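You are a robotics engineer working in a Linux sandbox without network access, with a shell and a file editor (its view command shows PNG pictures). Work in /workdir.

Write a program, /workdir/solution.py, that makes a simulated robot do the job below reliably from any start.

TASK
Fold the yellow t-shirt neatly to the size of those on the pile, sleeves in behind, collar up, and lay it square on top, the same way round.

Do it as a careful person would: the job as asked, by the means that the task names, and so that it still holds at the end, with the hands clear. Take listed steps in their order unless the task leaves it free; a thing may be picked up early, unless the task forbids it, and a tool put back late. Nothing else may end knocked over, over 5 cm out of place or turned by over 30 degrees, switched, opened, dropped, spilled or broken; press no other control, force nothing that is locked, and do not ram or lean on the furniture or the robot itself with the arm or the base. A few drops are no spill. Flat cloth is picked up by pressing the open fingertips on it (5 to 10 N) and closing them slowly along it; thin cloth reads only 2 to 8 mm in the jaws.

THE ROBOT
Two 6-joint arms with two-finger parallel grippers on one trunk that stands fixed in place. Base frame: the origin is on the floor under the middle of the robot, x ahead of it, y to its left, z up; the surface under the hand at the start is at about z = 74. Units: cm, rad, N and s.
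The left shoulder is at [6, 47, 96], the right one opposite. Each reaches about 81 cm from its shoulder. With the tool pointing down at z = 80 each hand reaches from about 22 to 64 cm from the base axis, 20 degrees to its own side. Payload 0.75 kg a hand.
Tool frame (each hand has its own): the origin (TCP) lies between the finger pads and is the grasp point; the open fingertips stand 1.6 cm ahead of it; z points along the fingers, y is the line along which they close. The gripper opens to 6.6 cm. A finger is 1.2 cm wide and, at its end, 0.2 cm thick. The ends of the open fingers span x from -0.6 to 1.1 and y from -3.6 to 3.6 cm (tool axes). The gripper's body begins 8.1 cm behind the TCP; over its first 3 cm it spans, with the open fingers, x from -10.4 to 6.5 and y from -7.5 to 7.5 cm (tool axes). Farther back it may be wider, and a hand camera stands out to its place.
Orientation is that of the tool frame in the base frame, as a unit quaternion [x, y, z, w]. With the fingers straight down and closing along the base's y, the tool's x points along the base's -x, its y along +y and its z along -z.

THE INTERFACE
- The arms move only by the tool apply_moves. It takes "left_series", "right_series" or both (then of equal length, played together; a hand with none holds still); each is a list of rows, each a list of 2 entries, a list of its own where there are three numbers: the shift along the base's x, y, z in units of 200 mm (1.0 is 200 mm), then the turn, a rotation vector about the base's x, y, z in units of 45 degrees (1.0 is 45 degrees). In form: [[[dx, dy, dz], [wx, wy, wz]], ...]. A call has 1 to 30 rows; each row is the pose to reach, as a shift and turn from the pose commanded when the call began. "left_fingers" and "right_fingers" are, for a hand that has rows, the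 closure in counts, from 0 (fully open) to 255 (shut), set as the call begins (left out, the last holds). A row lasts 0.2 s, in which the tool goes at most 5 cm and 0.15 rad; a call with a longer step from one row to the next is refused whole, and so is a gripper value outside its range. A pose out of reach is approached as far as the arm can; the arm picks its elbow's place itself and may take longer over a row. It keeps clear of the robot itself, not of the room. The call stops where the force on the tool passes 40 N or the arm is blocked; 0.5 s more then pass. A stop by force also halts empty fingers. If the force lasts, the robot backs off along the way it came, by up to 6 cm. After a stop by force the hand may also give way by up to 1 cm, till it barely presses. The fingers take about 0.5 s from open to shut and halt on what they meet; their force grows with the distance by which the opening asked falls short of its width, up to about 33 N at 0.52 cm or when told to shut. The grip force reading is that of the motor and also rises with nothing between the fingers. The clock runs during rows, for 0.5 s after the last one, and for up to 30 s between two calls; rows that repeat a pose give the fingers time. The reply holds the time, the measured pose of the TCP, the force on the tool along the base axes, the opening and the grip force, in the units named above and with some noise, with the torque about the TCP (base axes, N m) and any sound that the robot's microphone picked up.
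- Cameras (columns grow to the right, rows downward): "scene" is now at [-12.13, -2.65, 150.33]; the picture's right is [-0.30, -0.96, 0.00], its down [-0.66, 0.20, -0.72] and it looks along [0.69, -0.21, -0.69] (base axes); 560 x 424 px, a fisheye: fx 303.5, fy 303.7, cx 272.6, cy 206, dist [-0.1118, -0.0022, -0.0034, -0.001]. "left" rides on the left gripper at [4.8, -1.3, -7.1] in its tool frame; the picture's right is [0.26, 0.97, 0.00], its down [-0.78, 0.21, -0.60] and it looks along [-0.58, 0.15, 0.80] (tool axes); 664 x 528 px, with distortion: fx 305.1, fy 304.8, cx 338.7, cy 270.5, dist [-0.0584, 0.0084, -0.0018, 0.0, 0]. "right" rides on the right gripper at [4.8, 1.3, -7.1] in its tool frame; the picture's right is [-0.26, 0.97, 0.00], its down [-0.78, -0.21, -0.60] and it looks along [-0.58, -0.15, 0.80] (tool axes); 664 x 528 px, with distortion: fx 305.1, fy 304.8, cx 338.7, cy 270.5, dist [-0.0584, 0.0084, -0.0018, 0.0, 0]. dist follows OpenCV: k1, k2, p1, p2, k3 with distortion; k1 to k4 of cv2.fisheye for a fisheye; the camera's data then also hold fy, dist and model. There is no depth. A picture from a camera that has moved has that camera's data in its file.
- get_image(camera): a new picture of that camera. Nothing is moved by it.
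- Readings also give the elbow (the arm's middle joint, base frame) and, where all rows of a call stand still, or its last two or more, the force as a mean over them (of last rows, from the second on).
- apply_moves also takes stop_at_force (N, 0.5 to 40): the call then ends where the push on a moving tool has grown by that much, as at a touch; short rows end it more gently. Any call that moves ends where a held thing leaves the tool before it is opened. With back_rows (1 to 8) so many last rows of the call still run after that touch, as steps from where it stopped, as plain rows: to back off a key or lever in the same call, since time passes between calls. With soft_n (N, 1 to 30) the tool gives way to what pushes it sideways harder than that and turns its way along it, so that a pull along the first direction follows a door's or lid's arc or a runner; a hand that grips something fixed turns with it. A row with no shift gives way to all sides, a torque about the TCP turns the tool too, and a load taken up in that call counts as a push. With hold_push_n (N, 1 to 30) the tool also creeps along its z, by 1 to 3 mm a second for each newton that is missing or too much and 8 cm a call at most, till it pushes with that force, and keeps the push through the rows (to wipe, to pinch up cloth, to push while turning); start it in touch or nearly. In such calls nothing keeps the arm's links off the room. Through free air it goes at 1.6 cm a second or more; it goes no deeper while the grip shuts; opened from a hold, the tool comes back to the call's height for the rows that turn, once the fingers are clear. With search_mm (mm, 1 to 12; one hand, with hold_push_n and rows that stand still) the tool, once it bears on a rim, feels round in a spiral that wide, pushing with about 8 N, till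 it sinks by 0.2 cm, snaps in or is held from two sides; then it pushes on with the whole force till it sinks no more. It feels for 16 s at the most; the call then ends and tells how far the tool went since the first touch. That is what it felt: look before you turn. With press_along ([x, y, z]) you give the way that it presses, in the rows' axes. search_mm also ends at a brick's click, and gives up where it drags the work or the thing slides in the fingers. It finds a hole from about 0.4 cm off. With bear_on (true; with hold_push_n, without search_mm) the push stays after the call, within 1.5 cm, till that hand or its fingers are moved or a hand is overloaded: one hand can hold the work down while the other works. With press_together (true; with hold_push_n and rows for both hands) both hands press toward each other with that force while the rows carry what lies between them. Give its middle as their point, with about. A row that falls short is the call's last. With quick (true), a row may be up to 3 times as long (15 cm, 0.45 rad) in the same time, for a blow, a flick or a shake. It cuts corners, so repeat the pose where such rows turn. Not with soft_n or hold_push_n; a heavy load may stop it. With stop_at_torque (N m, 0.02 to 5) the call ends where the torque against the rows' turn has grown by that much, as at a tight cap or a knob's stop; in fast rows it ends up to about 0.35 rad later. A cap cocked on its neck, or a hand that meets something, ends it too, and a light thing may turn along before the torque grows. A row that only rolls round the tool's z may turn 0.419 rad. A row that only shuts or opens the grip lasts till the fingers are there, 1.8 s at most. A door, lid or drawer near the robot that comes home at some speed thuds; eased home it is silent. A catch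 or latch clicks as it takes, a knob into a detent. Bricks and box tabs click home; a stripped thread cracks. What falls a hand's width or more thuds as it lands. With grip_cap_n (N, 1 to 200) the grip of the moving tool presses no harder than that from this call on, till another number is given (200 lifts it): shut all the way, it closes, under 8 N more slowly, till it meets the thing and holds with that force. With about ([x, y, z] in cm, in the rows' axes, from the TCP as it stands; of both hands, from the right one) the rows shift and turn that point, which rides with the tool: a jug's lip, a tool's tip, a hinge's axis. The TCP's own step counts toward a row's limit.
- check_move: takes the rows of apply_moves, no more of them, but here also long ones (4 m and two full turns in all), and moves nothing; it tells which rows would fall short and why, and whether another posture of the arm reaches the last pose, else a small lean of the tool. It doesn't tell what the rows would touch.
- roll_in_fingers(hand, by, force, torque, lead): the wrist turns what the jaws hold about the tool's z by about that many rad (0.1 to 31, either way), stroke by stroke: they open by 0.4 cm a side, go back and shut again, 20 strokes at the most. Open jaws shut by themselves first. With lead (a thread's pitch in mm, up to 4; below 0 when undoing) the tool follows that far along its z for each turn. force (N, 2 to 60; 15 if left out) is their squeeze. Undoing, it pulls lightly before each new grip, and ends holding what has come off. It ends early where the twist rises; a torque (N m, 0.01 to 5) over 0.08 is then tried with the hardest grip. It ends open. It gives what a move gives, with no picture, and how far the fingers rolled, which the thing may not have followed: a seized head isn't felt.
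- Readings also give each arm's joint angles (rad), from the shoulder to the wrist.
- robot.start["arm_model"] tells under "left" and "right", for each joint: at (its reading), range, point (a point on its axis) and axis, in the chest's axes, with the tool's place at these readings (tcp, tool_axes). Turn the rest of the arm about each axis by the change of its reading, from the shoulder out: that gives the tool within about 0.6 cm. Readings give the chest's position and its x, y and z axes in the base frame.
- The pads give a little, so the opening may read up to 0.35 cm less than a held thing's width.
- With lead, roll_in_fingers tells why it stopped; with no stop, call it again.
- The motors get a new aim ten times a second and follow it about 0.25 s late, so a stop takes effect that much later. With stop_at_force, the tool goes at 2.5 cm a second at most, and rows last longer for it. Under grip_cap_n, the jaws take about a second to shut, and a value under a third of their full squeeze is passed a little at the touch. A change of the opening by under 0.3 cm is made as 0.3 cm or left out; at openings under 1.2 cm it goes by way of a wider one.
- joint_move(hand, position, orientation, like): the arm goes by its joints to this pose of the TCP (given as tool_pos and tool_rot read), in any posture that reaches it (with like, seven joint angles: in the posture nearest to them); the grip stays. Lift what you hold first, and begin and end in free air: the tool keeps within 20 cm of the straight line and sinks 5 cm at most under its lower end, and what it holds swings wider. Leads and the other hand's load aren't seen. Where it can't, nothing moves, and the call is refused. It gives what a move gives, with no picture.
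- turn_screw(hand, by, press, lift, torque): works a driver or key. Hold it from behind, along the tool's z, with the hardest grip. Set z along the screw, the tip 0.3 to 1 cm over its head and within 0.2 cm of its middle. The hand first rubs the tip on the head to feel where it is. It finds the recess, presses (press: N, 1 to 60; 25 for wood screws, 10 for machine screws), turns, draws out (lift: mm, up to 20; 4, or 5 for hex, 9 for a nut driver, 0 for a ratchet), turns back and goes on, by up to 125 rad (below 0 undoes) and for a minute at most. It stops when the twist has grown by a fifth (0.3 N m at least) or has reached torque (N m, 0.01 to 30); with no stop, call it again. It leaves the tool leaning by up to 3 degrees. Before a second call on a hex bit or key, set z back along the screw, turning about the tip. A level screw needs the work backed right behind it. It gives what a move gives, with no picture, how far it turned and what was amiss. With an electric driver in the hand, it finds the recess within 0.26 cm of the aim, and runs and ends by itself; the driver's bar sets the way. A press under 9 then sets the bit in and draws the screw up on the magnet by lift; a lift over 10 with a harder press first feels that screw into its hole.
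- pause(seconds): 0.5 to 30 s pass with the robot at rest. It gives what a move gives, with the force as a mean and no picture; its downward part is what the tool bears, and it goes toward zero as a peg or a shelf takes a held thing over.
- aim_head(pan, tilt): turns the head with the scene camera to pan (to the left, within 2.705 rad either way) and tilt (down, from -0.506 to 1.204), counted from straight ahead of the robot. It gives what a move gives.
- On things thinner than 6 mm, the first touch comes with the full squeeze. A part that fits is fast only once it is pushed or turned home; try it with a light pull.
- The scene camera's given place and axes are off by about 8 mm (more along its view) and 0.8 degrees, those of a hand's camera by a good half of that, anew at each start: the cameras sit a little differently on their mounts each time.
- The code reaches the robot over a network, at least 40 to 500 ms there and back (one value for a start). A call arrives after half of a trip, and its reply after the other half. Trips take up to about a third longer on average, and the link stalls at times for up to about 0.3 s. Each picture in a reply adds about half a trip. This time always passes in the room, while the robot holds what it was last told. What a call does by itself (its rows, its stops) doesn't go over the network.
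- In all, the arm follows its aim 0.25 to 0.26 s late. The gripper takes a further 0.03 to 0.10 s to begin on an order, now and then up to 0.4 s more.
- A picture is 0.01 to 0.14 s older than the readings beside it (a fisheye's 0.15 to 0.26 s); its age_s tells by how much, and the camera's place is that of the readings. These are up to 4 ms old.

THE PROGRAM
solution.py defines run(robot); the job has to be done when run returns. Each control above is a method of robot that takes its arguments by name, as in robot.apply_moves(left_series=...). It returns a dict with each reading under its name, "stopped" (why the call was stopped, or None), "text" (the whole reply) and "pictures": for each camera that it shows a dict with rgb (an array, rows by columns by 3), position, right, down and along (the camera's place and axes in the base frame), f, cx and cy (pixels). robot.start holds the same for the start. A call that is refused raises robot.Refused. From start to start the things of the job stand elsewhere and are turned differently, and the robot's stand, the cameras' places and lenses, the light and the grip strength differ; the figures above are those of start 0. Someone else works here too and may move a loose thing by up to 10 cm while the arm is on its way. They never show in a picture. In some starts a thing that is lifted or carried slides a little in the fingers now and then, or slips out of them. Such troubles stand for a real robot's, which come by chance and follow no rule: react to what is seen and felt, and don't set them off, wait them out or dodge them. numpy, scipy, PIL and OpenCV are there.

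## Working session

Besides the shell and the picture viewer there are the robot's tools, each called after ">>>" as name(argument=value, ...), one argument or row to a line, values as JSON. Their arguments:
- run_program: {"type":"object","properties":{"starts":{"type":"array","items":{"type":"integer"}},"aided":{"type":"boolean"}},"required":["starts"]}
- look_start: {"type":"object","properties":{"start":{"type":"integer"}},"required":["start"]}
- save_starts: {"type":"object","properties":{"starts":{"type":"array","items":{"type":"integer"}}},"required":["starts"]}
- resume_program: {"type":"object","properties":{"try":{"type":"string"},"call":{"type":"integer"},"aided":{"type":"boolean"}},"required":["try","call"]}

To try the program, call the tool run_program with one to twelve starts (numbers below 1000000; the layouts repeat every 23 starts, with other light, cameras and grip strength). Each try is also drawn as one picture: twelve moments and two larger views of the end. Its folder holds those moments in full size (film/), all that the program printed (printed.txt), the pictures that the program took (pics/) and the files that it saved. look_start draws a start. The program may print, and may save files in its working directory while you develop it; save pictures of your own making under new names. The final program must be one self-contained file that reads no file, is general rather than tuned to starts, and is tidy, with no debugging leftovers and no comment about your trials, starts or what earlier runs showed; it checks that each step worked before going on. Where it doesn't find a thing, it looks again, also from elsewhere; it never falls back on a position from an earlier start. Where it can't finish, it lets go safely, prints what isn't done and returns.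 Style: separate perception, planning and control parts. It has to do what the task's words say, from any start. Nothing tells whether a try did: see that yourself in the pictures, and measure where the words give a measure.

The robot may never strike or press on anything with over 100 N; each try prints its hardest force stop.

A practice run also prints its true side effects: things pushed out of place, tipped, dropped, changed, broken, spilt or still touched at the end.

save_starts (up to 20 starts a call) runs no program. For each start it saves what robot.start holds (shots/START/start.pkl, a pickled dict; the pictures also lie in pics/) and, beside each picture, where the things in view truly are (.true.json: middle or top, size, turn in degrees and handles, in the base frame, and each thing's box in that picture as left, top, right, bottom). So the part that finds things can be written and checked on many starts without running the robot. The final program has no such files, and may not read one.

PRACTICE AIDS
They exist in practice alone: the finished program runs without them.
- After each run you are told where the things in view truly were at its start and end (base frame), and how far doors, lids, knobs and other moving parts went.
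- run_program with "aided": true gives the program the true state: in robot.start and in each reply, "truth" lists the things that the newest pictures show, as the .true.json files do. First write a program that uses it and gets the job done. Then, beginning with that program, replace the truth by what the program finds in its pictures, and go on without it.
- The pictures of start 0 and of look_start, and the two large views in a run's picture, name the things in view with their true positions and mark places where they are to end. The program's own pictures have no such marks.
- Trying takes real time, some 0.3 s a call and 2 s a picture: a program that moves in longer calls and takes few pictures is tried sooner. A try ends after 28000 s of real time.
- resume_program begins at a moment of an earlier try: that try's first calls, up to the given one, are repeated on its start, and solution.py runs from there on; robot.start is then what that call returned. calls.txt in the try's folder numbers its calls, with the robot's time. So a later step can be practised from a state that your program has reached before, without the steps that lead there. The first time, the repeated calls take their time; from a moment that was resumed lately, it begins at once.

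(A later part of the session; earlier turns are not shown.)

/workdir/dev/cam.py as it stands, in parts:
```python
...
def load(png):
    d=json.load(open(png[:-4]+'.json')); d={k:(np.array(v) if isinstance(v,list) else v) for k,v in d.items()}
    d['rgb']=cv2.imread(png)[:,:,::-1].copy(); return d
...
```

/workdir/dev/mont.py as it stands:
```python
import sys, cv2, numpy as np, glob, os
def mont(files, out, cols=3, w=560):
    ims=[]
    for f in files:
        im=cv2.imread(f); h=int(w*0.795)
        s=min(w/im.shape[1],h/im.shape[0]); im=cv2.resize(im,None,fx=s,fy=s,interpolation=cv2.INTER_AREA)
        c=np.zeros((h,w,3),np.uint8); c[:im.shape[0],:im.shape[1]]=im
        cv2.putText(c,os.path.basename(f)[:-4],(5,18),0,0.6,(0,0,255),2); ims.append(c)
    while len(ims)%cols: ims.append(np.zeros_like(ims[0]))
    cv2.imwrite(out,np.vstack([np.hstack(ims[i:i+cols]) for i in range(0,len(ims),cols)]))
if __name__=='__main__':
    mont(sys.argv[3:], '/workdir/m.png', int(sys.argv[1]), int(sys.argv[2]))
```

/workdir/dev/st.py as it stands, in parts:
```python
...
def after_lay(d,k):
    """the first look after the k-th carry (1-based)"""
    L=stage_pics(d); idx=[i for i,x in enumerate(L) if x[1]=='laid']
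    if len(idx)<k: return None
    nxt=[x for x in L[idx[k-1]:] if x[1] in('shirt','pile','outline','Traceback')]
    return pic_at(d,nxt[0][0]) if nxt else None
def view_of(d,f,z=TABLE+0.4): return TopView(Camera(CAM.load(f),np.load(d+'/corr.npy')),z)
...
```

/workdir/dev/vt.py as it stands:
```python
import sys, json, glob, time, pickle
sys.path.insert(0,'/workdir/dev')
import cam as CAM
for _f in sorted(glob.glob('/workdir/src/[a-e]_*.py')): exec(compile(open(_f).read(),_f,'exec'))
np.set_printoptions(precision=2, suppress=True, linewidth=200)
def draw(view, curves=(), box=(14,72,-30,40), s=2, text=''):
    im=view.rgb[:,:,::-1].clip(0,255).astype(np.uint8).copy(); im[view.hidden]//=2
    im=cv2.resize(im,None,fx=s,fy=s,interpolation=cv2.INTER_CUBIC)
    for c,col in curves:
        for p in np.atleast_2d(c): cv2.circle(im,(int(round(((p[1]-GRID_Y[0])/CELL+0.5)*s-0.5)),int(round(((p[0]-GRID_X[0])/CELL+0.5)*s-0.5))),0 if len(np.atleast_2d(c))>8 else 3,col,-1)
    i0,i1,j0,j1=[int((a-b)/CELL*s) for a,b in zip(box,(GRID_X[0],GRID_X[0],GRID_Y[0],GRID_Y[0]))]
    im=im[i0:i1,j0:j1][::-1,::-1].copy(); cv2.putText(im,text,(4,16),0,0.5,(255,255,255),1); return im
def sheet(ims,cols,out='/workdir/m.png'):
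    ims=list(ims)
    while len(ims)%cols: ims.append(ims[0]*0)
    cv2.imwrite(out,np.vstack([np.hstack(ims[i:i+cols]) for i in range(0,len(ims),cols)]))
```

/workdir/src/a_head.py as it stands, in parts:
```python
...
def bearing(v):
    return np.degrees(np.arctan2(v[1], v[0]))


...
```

View /workdir/m.png

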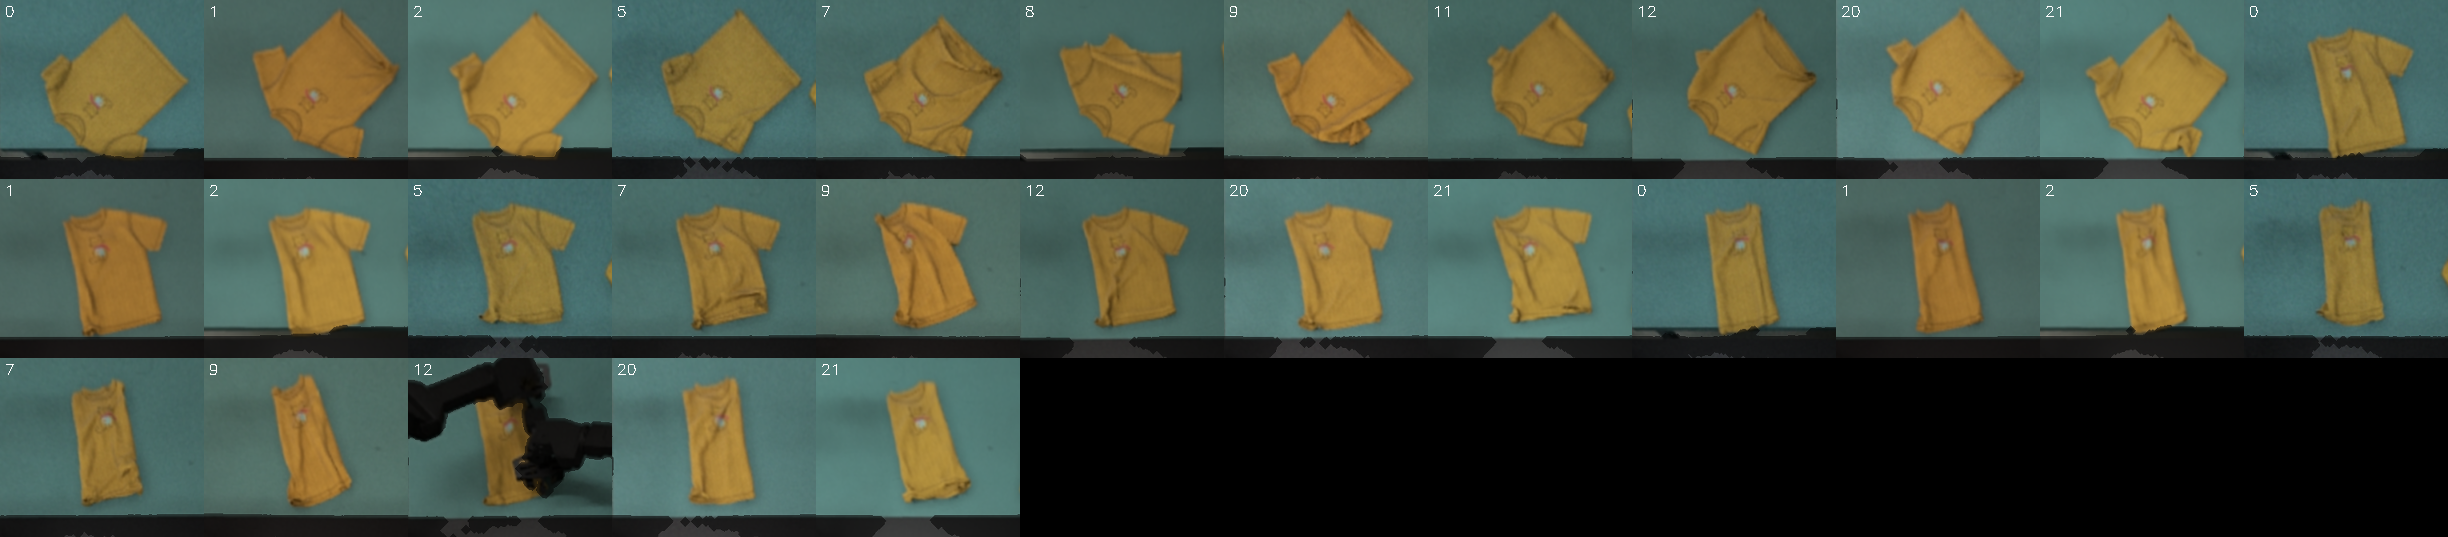

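```bash
cd /workdir; for s in 0 1 2 7 8 9 11 12 13 20 21; do echo "== $s"; grep STOP runs/024_start$s/log.txt | head -3 | sed 's/(the readings are from after the stop); the commanded pose is now the me[a-z ]* l \[/ l [/; s/the force on the tool passed its limit//; s/e\[0. 0. 0.\]//g; s/  */ /g' | cut -c1-210; done; python dev/mont.py 4 400 $(for s in 0 1 5 9 20 21; do ls runs/024_start$s/pics/*_right.png | tail -1; done) $(ls runs/024_start2/pics/*_scene.png | tail -1) $(ls runs/024_start12/film/*.png | tail -3 | head -1); grep -h packet runs/024_start{0,1,2,5,9,20,21}/log.txt | cut -c1-170
```

```text
== 0
[198 c78] STOP right hand : row 20 (row 20: joint 6 at its end (1 is at the shoulder); short by 1.6 cm and 0.017 rad) l [ 38.3 39.9 104.4] e[ 0.3 -0.1 2.4] y-60 l2 w5.01 | r [ 30.4 -42.1 77.3] y1 l30 w6.59
== 1
[124 c52] STOP stopped in row 7 (right hand): at 48 N l [ 38. 39.6 104.1] e[ 0. -0.4 2.1] y-76 l3 w5.01 | r [ 31.6 -30. 74.4] y84 l32 w6.52
== 2
[140 c66] STOP left hand : row 1 (row 1: the arm would meet the robot's body; short by 0.6 cm and 0.0 rad) l [ 25.4 -15.4 79.9] y-73 l35 w2.83 | r [ 27.3 -25.4 79.9] y107 l35 w2.83
== 7
[125 c55] STOP stopped in row 3 (right hand): at 47 N l [ 38.3 39.9 104.2] e[ 0.3 -0.1 2.2] y-77 l3 w4.97 | r [ 26.6 -45.1 74.7] y89 l32 w6.6
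[128 c57] STOP stopped in row 6 (right hand): at 40 N l [ 38.3 39.9 104.2] e[ 0.3 -0.1 2.2] y-77 l3 w4.97 | r [ 27.3 -44.2 74.7] y90 l31 w6.6
[131 c59] STOP stopped in row 15 (right hand): at 47 N (the readings are from after the stop); the commanded pose is now the m l [ 38.3 39.8 104.2] e[ 0.3 -0.2 2.2] y-77 l3 w4.97 | r [ 28.5 -35. 74.6] y89 l32 w
== 8
[56 c32] STOP stopped in row 2 (right hand): at 40 N l [30.1 13.6 74.5] e[ 0. -0.1 0. ] y-43 l8 w0.43 | r [53.5 -6.9 74.4] y162 l27 w2.92
== 9
[22 c14] STOP left hand : row 14 (row 14: the arm would meet the robot's body; short by 0.4 cm and 0.0 rad) l [24.9 17.5 74.7] y-91 l1 w5.0 | r [24.7 -9. 75.8] y85 l17 w5.0
[131 c58] STOP stopped in row 7 (right hand): at 40 N l [ 38.2 39.8 104.2] e[ 0.2 -0.2 2.2] y-68 l3 w5.04 | r [ 37.1 -43.6 74.2] y65 l32 w6.56
== 11
[22 c14] STOP right hand : row 17 (row 17: the arm would meet the robot's body; short by 0.4 cm and 0.0 rad) l [22.2 27.3 74.6] y-2 l11 w4.03 | r [21.6 1.8 74.4] y-2 l8 w3.94
== 12
[97 c41] STOP left hand : row 22 (row 22: the arm would meet the other arm; short by 1.2 cm and 0.0 rad) l [57.8 10.3 75.4] y11 l33 w0.35 | r [30.5 3.8 75. ] y11 l7 w0.6
[100 c43] STOP left hand : row 1 (row 1: the arm would meet the other arm; short by 0.9 cm and 0.0 rad) l [57.8 9.5 75.1] y11 l33 w2.75 | r [31.1 2.8 75.7] y11 l7 w2.8
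[101 c44] STOP right hand : row 1 (row 1: the arm would meet the other arm; short by 3.4 cm and 0.017 rad) l [57.4 9.7 76.7] y11 l32 w4.95 | r [31.2 3. 76.5] y11 l8 w5.0
== 13
[37 c26] STOP stopped in row 2 (right hand): at 53 N l [21.7 22.9 74.2] y-0 l14 w5.03 | r [21.8 -6.1 74.4] y-2 l11 w2.13
[44 c29] STOP left hand : row 15 (row 15: the arm would meet the robot's body; short by 0.6 cm and 0.0 rad) l [20.3 24.4 77.4] y-3 l12 w5.03 | r [19. -3.9 77.2] y-4 l14 w4.99
[51 c32] STOP right hand : row 12 (row 12: the arm would meet the robot's body; short by 2.7 cm and 0.0 rad) l [20.5 24.8 82. ] y-3 l12 w5.03 | r [18.6 -4.2 83.1] y-4 l14 w4.99
== 20
[204 c97] STOP right hand : row 16 (row 16: the arm can't take that pose from this posture; short by 1.9 cm and 0.017 rad) l [ 37.9 39.7 104. ] e[-0.1 -0.3 2. ] y-60 l2 w4.98 | r [ 29.2 -47.9 82.7] y2 l31 w6.59
== 21
[96 c47] STOP stopped in row 3 (right hand): at 44 N l [ 38.5 39.8 104.1] e[ 0.5 -0.2 2.1] y-72 l3 w4.99 | r [ 34.7 -38.3 74.5] y81 l32 w6.6
[99 c49] STOP stopped in row 11 (right hand): at 40 N (the readings are from after the stop); the commanded pose is now the m l [ 38.5 39.8 104.1] e[ 0.5 -0.2 2.1] y-72 l3 w4.99 | r [ 35.9 -32.9 74.5] y83 l32 w
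[169 c68] packet neck [9.2 1. ] centre [-1.5  0.3] corners [  6.1  11.2  -9.8   8.7 -10.2  -8.2   8.6  -8.2] top 81.5 pile moved [ 0.2 -0.6 -0.2]
[160 c69] packet neck [10.5 -0.9] centre [-0.2 -0.3] corners [  7.9  10.4  -8.4   8.9  -9.1  -9.2   5.4 -13.1] top 81.3 pile moved [-1.7  0.4  5.2]
[147 c69] packet neck [10.4 -0.6] centre [0.8 0.2] corners [  9.   10.6  -6.6   8.9  -8.6  -6.5   8.5 -10.2] top 81.5 pile moved [-0.8 -0.1  1.5]
[152 c64] packet neck [ 9.2 -1.6] centre [-0.1 -0.6] corners [  8.    9.9  -7.6   8.5 -10.   -6.9   7.4 -11.8] top 81.6 pile moved [-0.6 -0.3  1.1]
[175 c79] packet neck [8.2 2.8] centre [-0.5  0.7] corners [  7.2  10.4  -9.7   8.3  -8.4  -8.5   6.5 -11.6] top 82.1 pile moved [-0.4 -0.4  1.7]
[164 c77] packet neck [10.3  1.5] centre [1.1 0.1] corners [  8.8  10.3  -8.7   9.9  -7.7  -7.2   9.2 -12. ] top 81.3 pile moved [-1.8  0.2  7.7]
[132 c66] packet neck [9.5 1.9] centre [-0.7  0. ] corners [ 9.3  8.1 -9.3  8.5 -8.9 -8.5  9.  -8.7] top 81.7 pile moved [-0.5 -0.4  0.6]
```

View /workdir/m.png

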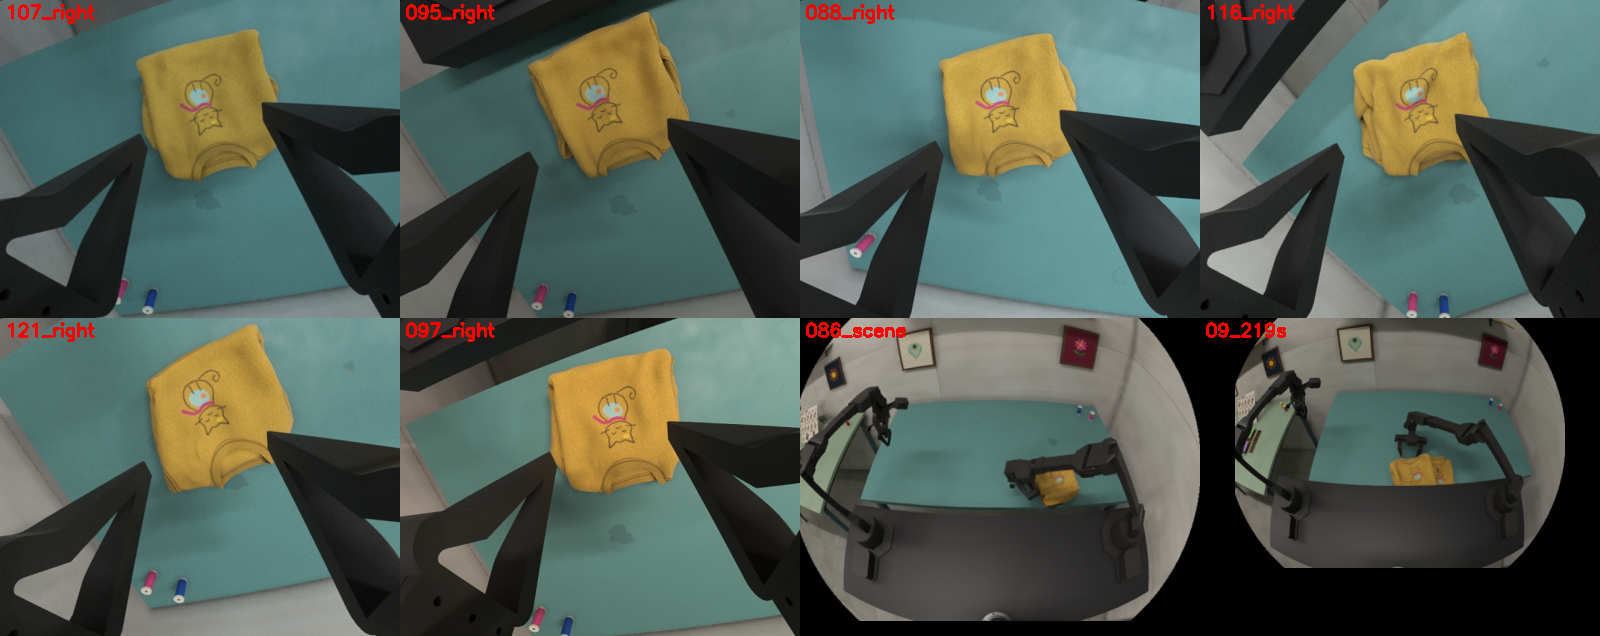

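```bash
cd /workdir/dev; python - <<'EOF'
from st import *
ims=[]
for run,ss in (('021',(0,2,5,9,12,20)),('024',(0,2,5,9,12,8))):
    for s in ss:
        d=f'/workdir/runs/{run}_start{s}'; f=after_lay(d,1)
        ims.append(draw(view_of(d,f),box=(16,72,-18,46),s=1.2,text=f'{run} {s}'))
sheet(ims,6)
EOF
cd ..; grep -h slid runs/024_start{0,5,20}/log.txt | cut -c1-90 | head -24; sed -n 5,9p runs/024_start8/log.txt | cut -c1-170
```

```text
[121 c47] slid [ 45.1 -42.6  74.6] e [ 0.2 -0.8 -0.1] [ 5.4 -5.7  3.1]
[126 c49] slid [ 42.9 -32.8  74.5] e [ 0.1 -0.2 -0. ] [ 4.1 -5.2  3.8]
[130 c51] slid [ 41.6 -28.9  74.5] e [-0.1  0.4 -0. ] [ 2.8 -0.8 -0.8]
[133 c53] slid [ 40.3 -26.1  74.5] e [-0.1 -0.1 -0. ] [ 1.  -1.  -0.3]
[181 c71] slid [ 40.1 -18.1  74.3] e [-0.5  1.   0.1] [ 2.7 10.2  2.5]
[186 c73] slid [ 43.  -28.3  74.5] e [ 0.4 -0.1  0.2] [2.5 3.5 4. ]
[189 c75] slid [ 42.2 -31.6  74.6] e [0.  0.5 0.1] [2.  4.5 7.6]
[201 c80] slid [ 34.  -42.2  76.6] e [-0.1  0.2 -0.4] [-4.4 -0.1  3. ]
[214 c85] slid [ 44.5 -33.2  74.6] e [ 0.1  0.  -0. ] [3.  4.3 3.8]
[114 c47] slid [ 37.  -31.4  74.6] e [ 0.8 -0.7 -0.1] [ 6.3 -4.5  2.9]
[117 c49] slid [ 34.8 -26.   74.6] e [ 0.2 -0.  -0. ] [ 7.1 -5.7  3.5]
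[161 c67] slid [ 32.6 -14.1  74.6] e [-0.   0.4 -0. ] [2.3 6.6 3. ]
[164 c69] slid [ 33.9 -19.2  74.6] e [0.1 0.2 0. ] [ 3.   6.5 -0.1]
[108 c48] slid [ 48.  -45.3  74.1] e [ 0.1 -0.5 -0. ] [ 6.3 -2.6  3.2]
[112 c50] slid [ 46.3 -34.5  74.1] e [ 0.1 -0.5 -0. ] [ 5.4 -1.7 -2. ]
[122 c55] slid [ 50.7 -24.7  73.4] e [ 0.5 -0.1  0.1] [11.2  3.7  2.3]
[132 c60] slid [ 40.8 -30.   74.1] e [ 0.2 -0.6 -0.4] [ 5.1 -4.6  5.1]
[134 c62] slid [ 40.4 -25.1  74.1] e [ 0.2 -0.   0. ] [ 4.8 -3.4  5.9]
[173 c80] slid [ 39.3 -17.9  73.9] e [-0.3  0.4  0. ] [4.7 8.1 1.7]
[183 c85] slid [ 34.1 -27.3  73.9] e [-0.6 -0.1 -0.7] [-6.2 -1.7  6.3]
[194 c90] slid [ 43.7 -30.3  74.1] e [0.1 0.4 0.2] [5.7 5.  0.6]
[196 c92] slid [ 44.3 -34.3  74.2] e [0.2 0.6 0.1] [2.8 5.2 8. ]
[199 c94] slid [ 44.1 -37.6  74.3] e [0.1 0.  0. ] [5.6 8.9 5.5]
[208 c99] slid [ 34.8 -49.7  81.1] e [-0.7 -0.3 -1.3] [-3.9  1.5  0.9]
[16 c13] pile (50.0,-26.5,7) true [-0.2  0.9 -0.1] true [ 0.4  0.5 -3.1]
[25 c17] pinch True l [31.4 25.4 74.3] e[0. 0. 0.] y-89 l0 w0.39 | r [31.8 -0.7 74.6] e[0. 0. 0.] y91 l0 w0.23
[35 c19] laid l [64.7  7.5 75.2] e[-0.1  0.2 -0.8] y-135 l33 w0.35 | r [ 45.6 -11.4  76.4] e[-0.6 -0.1  0.4] y45 l1 w0.23
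[42 c23] shirt (32.5,23.1,138) neck err [-0.2 -0.6] top 77.1 open 0.78
[42 c23] length 38.5
```

View /workdir/m.png

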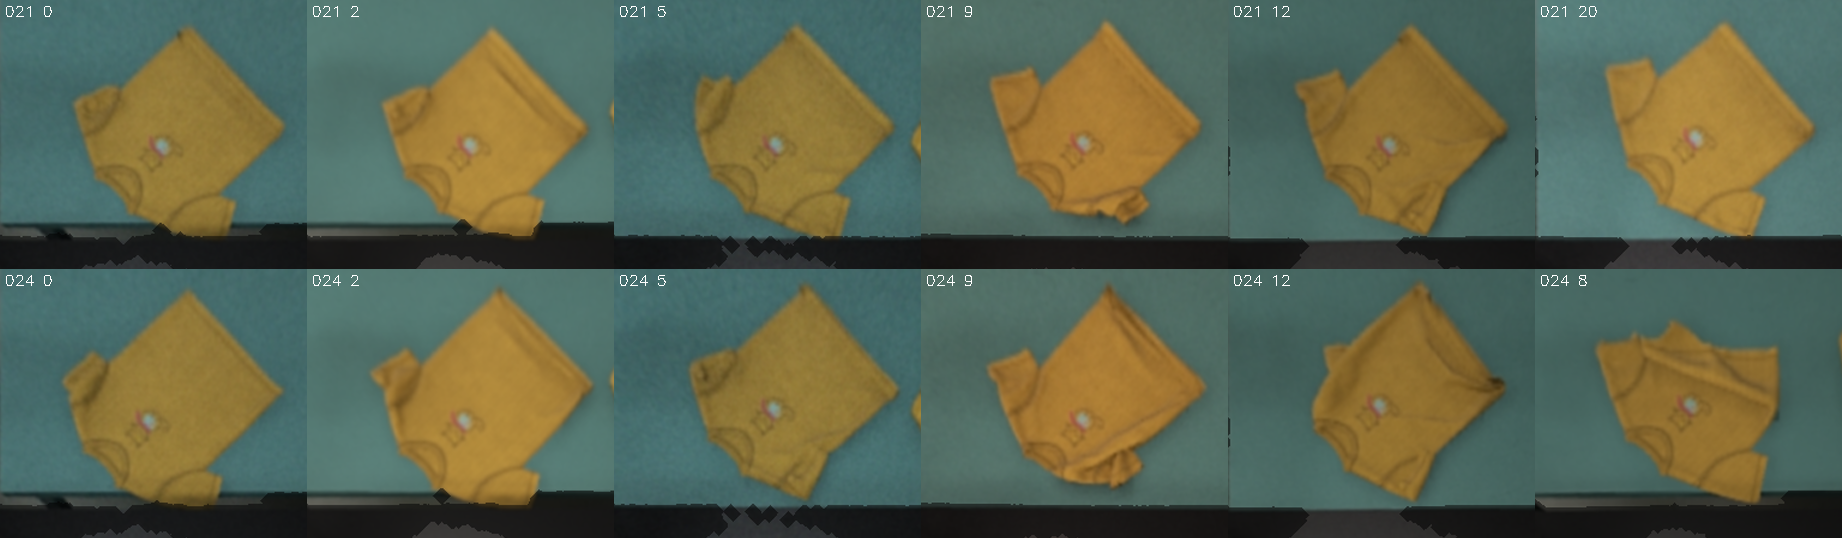

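```bash
cd /workdir/dev; ls ../runs/024_start8/film; python - <<'EOF'
from vt import *
C=pickle.load(open('calib.pkl','rb'))
for s in range(23):
    T=C[s][1]; c=np.array(T[0]['own_corners'])[:,:2]; tp=max(T[1:],key=lambda t:t['centre'][2])
    print(s, 'hem', ((c[0]+c[1])/2).round(0), round(bearing(c[1]-c[0])-90), 'pile', np.round(tp['centre'][:2]), round(tp['yaw']+90), end=' | ' if s%3!=2 else '\n')
fs=sorted(glob.glob('../runs/024_start8/film/*.png'))
ims=[cv2.imread(f) for f in fs[4:9]]
cv2.imwrite('../m.png',np.hstack([cv2.resize(np.clip(im[90:270,170:400]*1.5,0,255).astype(np.uint8),None,fx=1.7,fy=1.7,interpolation=cv2.INTER_CUBIC) for im in ims]))
EOF
```

```text
00_0s.png
01_7s.png
02_9s.png
03_15s.png
04_17s.png
05_32s.png
06_37s.png
07_42s.png
08_46s.png
09_58s.png
10_65s.png
11_65s.png
0 hem [ 30. -11.] 0 pile [ 45. -45.] 0 | 1 hem [20. -6.] 0 pile [ 34. -39.] -2 | 2 hem [30.  9.] 0 pile [ 44. -27.] 18
3 hem [25. -6.] 0 pile [ 41. -42.] 18 | 4 hem [25. -6.] 0 pile [ 36. -42.] -5 | 5 hem [25.  9.] 0 pile [ 39. -26.] 30
6 hem [25.  4.] 0 pile [ 37. -29.] -5 | 7 hem [20. -1.] 0 pile [ 29. -31.] 0 | 8 hem [30. 13.] 0 pile [ 50. -26.] 7
9 hem [25.  4.] 0 pile [ 39. -31.] -30 | 10 hem [21. 16.] -3 pile [ 35. -27.] 9 | 11 hem [20. 15.] -2 pile [ 31. -26.] 12
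12 hem [ 25. -11.] 0 pile [ 35. -46.] 0 | 13 hem [20.  9.] 0 pile [ 39. -28.] -10 | 14 hem [23.  1.] 1 pile [ 38. -39.] -10
15 hem [20. -1.] 0 pile [ 35. -37.] -19 | 16 hem [20. -1.] 0 pile [ 38. -37.] -4 | 17 hem [20.  4.] 0 pile [ 32. -30.] -6
18 hem [25. -6.] 0 pile [ 42. -42.] 14 | 19 hem [26. -3.] -4 pile [ 36. -45.] -6 | 20 hem [ 25. -11.] 0 pile [ 47. -48.] -2
21 hem [25.  4.] 0 pile [ 35. -27.] -10 | 22 hem [ 30. -11.] 0 pile [ 49. -48.] 12 | 
```

View /workdir/m.png

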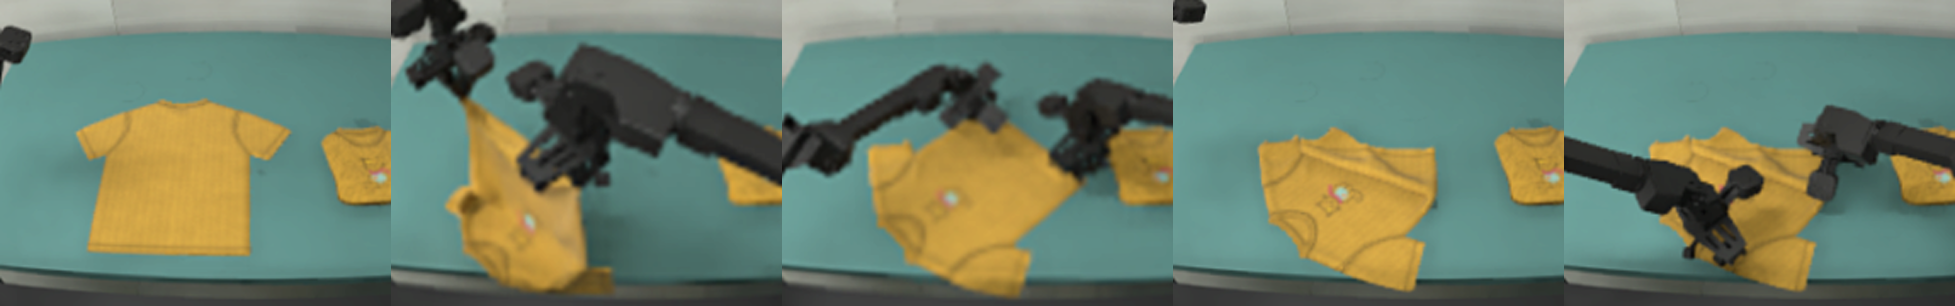

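```bash
cd /workdir/dev; for f in e4 e5 e7 e8 e9; do echo "== $f"; grep -n 'def \|#\|"""\|VAR\|variant' $f.py | cut -c1-170 | head -16; done; sed -n '/^def run/,$p' e7.py | cut -c1-190 | head -70
```

```text
== e4
1:def run(robot):
2:    b = Rig(robot); v = key(robot, KEYS); print('variant', v)
7:        if v < 3:   # under
20:        else:       # over
== e5
1:def short(t): return ' | '.join(l for l in t.split('\n') if not l.startswith(('left_', 'right_', 'chest', 'head', 'left joints', 'right joints')))
2:def run(robot):
8:    def spy(**k):
== e7
1:def grip_pose(b, h, xy, yaw, z=TABLE, slack=25, limit=57.5, lean0=0):
2:    """Least awkward pose with both fingertips level, closing about along unit(yaw + 90)."""
16:def pinch(b, poses, opening=5, force=7, level=TABLE):
23:def turned(r, outward, deg):
24:    """r turned so that the fingers point against outward"""
28:def release(b, hs, outward, far=2.5, op=2.5):
33:def tuck(b, pts, ends, outward, H, yaws, op=5, lean0=None, level=TABLE, zend=0.8):
43:def aside(b):
51:def run(robot):
52:    b = Rig(robot); v = key(robot, KEYS); log('variant', v)
65:    def line(m, z, lean, a=a):
67:    def go(*ls, **kw): b.through({h: [l[h] for l in ls] for h in S}, **kw)
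73:    def frame(shirt):
== e8
1:def grip_pose(b, h, xy, yaw, z=TABLE, slack=25, limit=57.5, lean0=0):
2:    """Least awkward pose with both fingertips level, closing about along unit(yaw + 90)."""
16:def pinch(b, poses, opening=5, force=6, level=TABLE):
33:def turned(r, outward, deg):
34:    """r turned so that the fingers point against outward"""
38:def release(b, hs, outward, far=2.5, op=2.5):
43:def tuck(b, pts, ends, outward, H, yaws, op=5, lean0=None, level=TABLE, zend=0.8):
53:def aside(b):
62:def run(robot):
68:def job(robot):
69:    b = Rig(robot); v = key(robot, KEYS); log('variant', v)
81:    def line(m, z, lean, a=a):
83:    def go(*ls, **kw): b.through({h: [l[h] for l in ls] for h in S}, **kw)
== e9
1:def grip_pose(b, h, xy, yaw, z=TABLE, slack=25, limit=57.5, lean0=0):
2:    """Least awkward pose with both fingertips level, closing about along unit(yaw + 90)."""
16:def pinch(b, poses, opening=5, force=6, level=TABLE):
33:def turned(r, outward, deg):
34:    """r turned so that the fingers point against outward"""
38:def release(b, hs, outward, far=2.5, op=2.5):
43:def tuck(b, pts, ends, outward, H, yaws, op=5, lean0=None, level=TABLE, zend=0.8):
53:def aside(b):
62:def run(robot):
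68:def pair(m, beta, S, z, lean=(0, 0)):
72:def look(b, yaws):
79:def job(robot):
80:    b = Rig(robot); v = key(robot, KEYS); log('variant', v)
86:    def go(*ls, **kw): return b.through({h: [l[h] for l in ls] for h in S}, **kw)
97:    def line(m, z, lean, a=a):
136:    def two(m, beta, z):
def run(robot):
    b = Rig(robot); v = key(robot, KEYS); log('variant', v)
    robot.aim_head(pan=0.0, tilt=0.9)
    shirt, pile = truth(robot)
    c = np.array(shirt['own_corners'])[:, :2]; o = (c[0] + c[1]) / 2; ev = (c[1] - c[0]) / np.linalg.norm(c[1] - c[0]); eu = np.array([ev[1], -ev[0]])
    P = lambda u, w: o + u * eu + w * ev
    S = {'left': 1, 'right': -1}
    fv = v % 3
    u0, v0, yw = ((2.0, 12.2, 0), (3.0, 13.0, 90), (2.6, 12.5, 45))[fv]
    u0 = max(u0, 24.8 - o[0]) if fv else u0
    g = {h: grip_pose(b, h, P(u0, s * v0), bearing(eu) - s * yw, slack=0) for h, s in S.items()}
    pinch(b, g, 5 if fv < 2 else 4.5)
    half = v0 - (2, 0, 1)[fv] + 0.5
    a = -8; e = unit(a); n = unit(a + 90); land = np.array([25.0, 8.0]); L = 39.2 - u0 - 1
    def line(m, z, lean, a=a):
        return {h: Pose(xyz(m + s * half * unit(a + 90), z), attitude(a - s * yw, lean * unit(a))) for h, s in S.items()}
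    def go(*ls, **kw): b.through({h: [l[h] for l in ls] for h in S}, **kw)
    go(line(P(u0 + 1, 0), 78, 0, bearing(eu)), line(P(u0 + 8, 0), 94, 10, bearing(eu)), line(land + e * 5, TABLE + L + 3, 15), line(land, TABLE + L + 3, 15), step=[2.5, 3.5, 3.5, 2]); b.show
    go(line(land + e * 4, TABLE + L - 3, 10), line(land + e * L / 2, TABLE + L / 2 + 1, 0), line(land + e * (L - 2), TABLE + 3, 0), line(land + e * (L + 1), TABLE + 1, 0), step=[2, 2.5, 2.5,
    release(b, HANDS, e, far=3, op=3)
    shirt = aside(b)

    def frame(shirt):
        c = np.array(shirt['own_corners'])[:, :2]; neck = np.array(shirt['neck'][:2])
        e = (c[0] + c[1]) / 2 - neck; e /= np.linalg.norm(e)
        return neck, e, np.array([-e[1], e[0]])
    neck, e, n = frame(shirt)
    Q = lambda d, w: neck + d * e + w * n
    a = bearing(e)
    ends = {'left': np.array([30.0, -9.0]), 'right': np.array([56.0, -9.0])}
    pts = {'left': Q(5, -9), 'right': Q(31, -9)}
    tuck(b, pts, ends, unit(-90), {'left': 13.5, 'right': 8}, {'left': a, 'right': a})
    shirt = aside(b)
    neck = np.array(shirt['neck'][:2]); e, n = unit(0), unit(90)
    pts = {'right': Q(5, 9), 'left': Q(31, 9)}
    tuck(b, pts, {h: p + n * 0.5 for h, p in pts.items()}, n, {'right': 13.5, 'left': 8}, {'left': 0, 'right': 0})
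    shirt = aside(b)
    b.through({'left': [Pose([27, 3, 100], attitude(0, (-15, 0)))]}); b.pic('left')
    b.through({'left': [Pose([30, 25, 96], attitude(-45))]})
    neck = np.array(shirt['neck'][:2])
    cv = (v // 3) % 4
    h = 'right'
    if cv < 3:
        pts = {'left': Q(19, 6.5), 'right': Q(19, -6.5)}
        tuck(b, pts, {h: p + e * 1 for h, p in pts.items()}, e, {h: 19 for h in S}, {'left': 90, 'right': -90}, lean0={h: -18 for h in S}, level=TABLE + 0.3, zend=1.3)
        shirt = aside(b)
        b.through({'left': [Pose([27, 3, 100], attitude(0, (-15, 0)))]}); b.pic('left')
        b.through({'left': [Pose([30, 34, 96], attitude(-20))]})
        neck = np.array(shirt['neck'][:2])
        mid = Q((16.5, 18.5, 20)[cv], 0)
    else:
        mid = Q(19, 0)
    pinch(b, {h: grip_pose(b, h, mid, 90, slack=0)}, 5, level=TABLE + 1); b.pic(h)
    b.through({h: [b.arm[h].goal.moved(-1, 0, 3), Pose(xyz(mid + [-12, -3], 98), attitude(90))]}, step=2); b.show('up', [h]); b.pic('scene')
    e = unit(pile['yaw'] + 90); pc = np.array(pile['centre'][:2]); py = bearing(e) - 90
    over = xyz(pc + e * 12, 100); st = b.arm[h].goal.p
    b.through({h: [Pose(st + (over - st) * k, attitude(90 + (py - 90) * k)) for k in (0.33, 0.67, 1)]}, step=3); b.show('over', [h]); b.pic('scene')
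    b.through({h: [Pose(xyz(pc + e * 9, 96), attitude(py)), Pose(xyz(pc + e * 1, 88.5), attitude(py)), Pose(xyz(pc - e * 8.5, 79.6), attitude(py))]}, step=1.5); b.show('laid', [h]); b.pic('s
    release(b, [h], -e, op=3)
    b.through({h: [Pose(xyz(pc - e * 8, 100), attitude(bearing(e), -e * 10))]}, width={h: FULL}); b.pic(h)
    aside(b)
```

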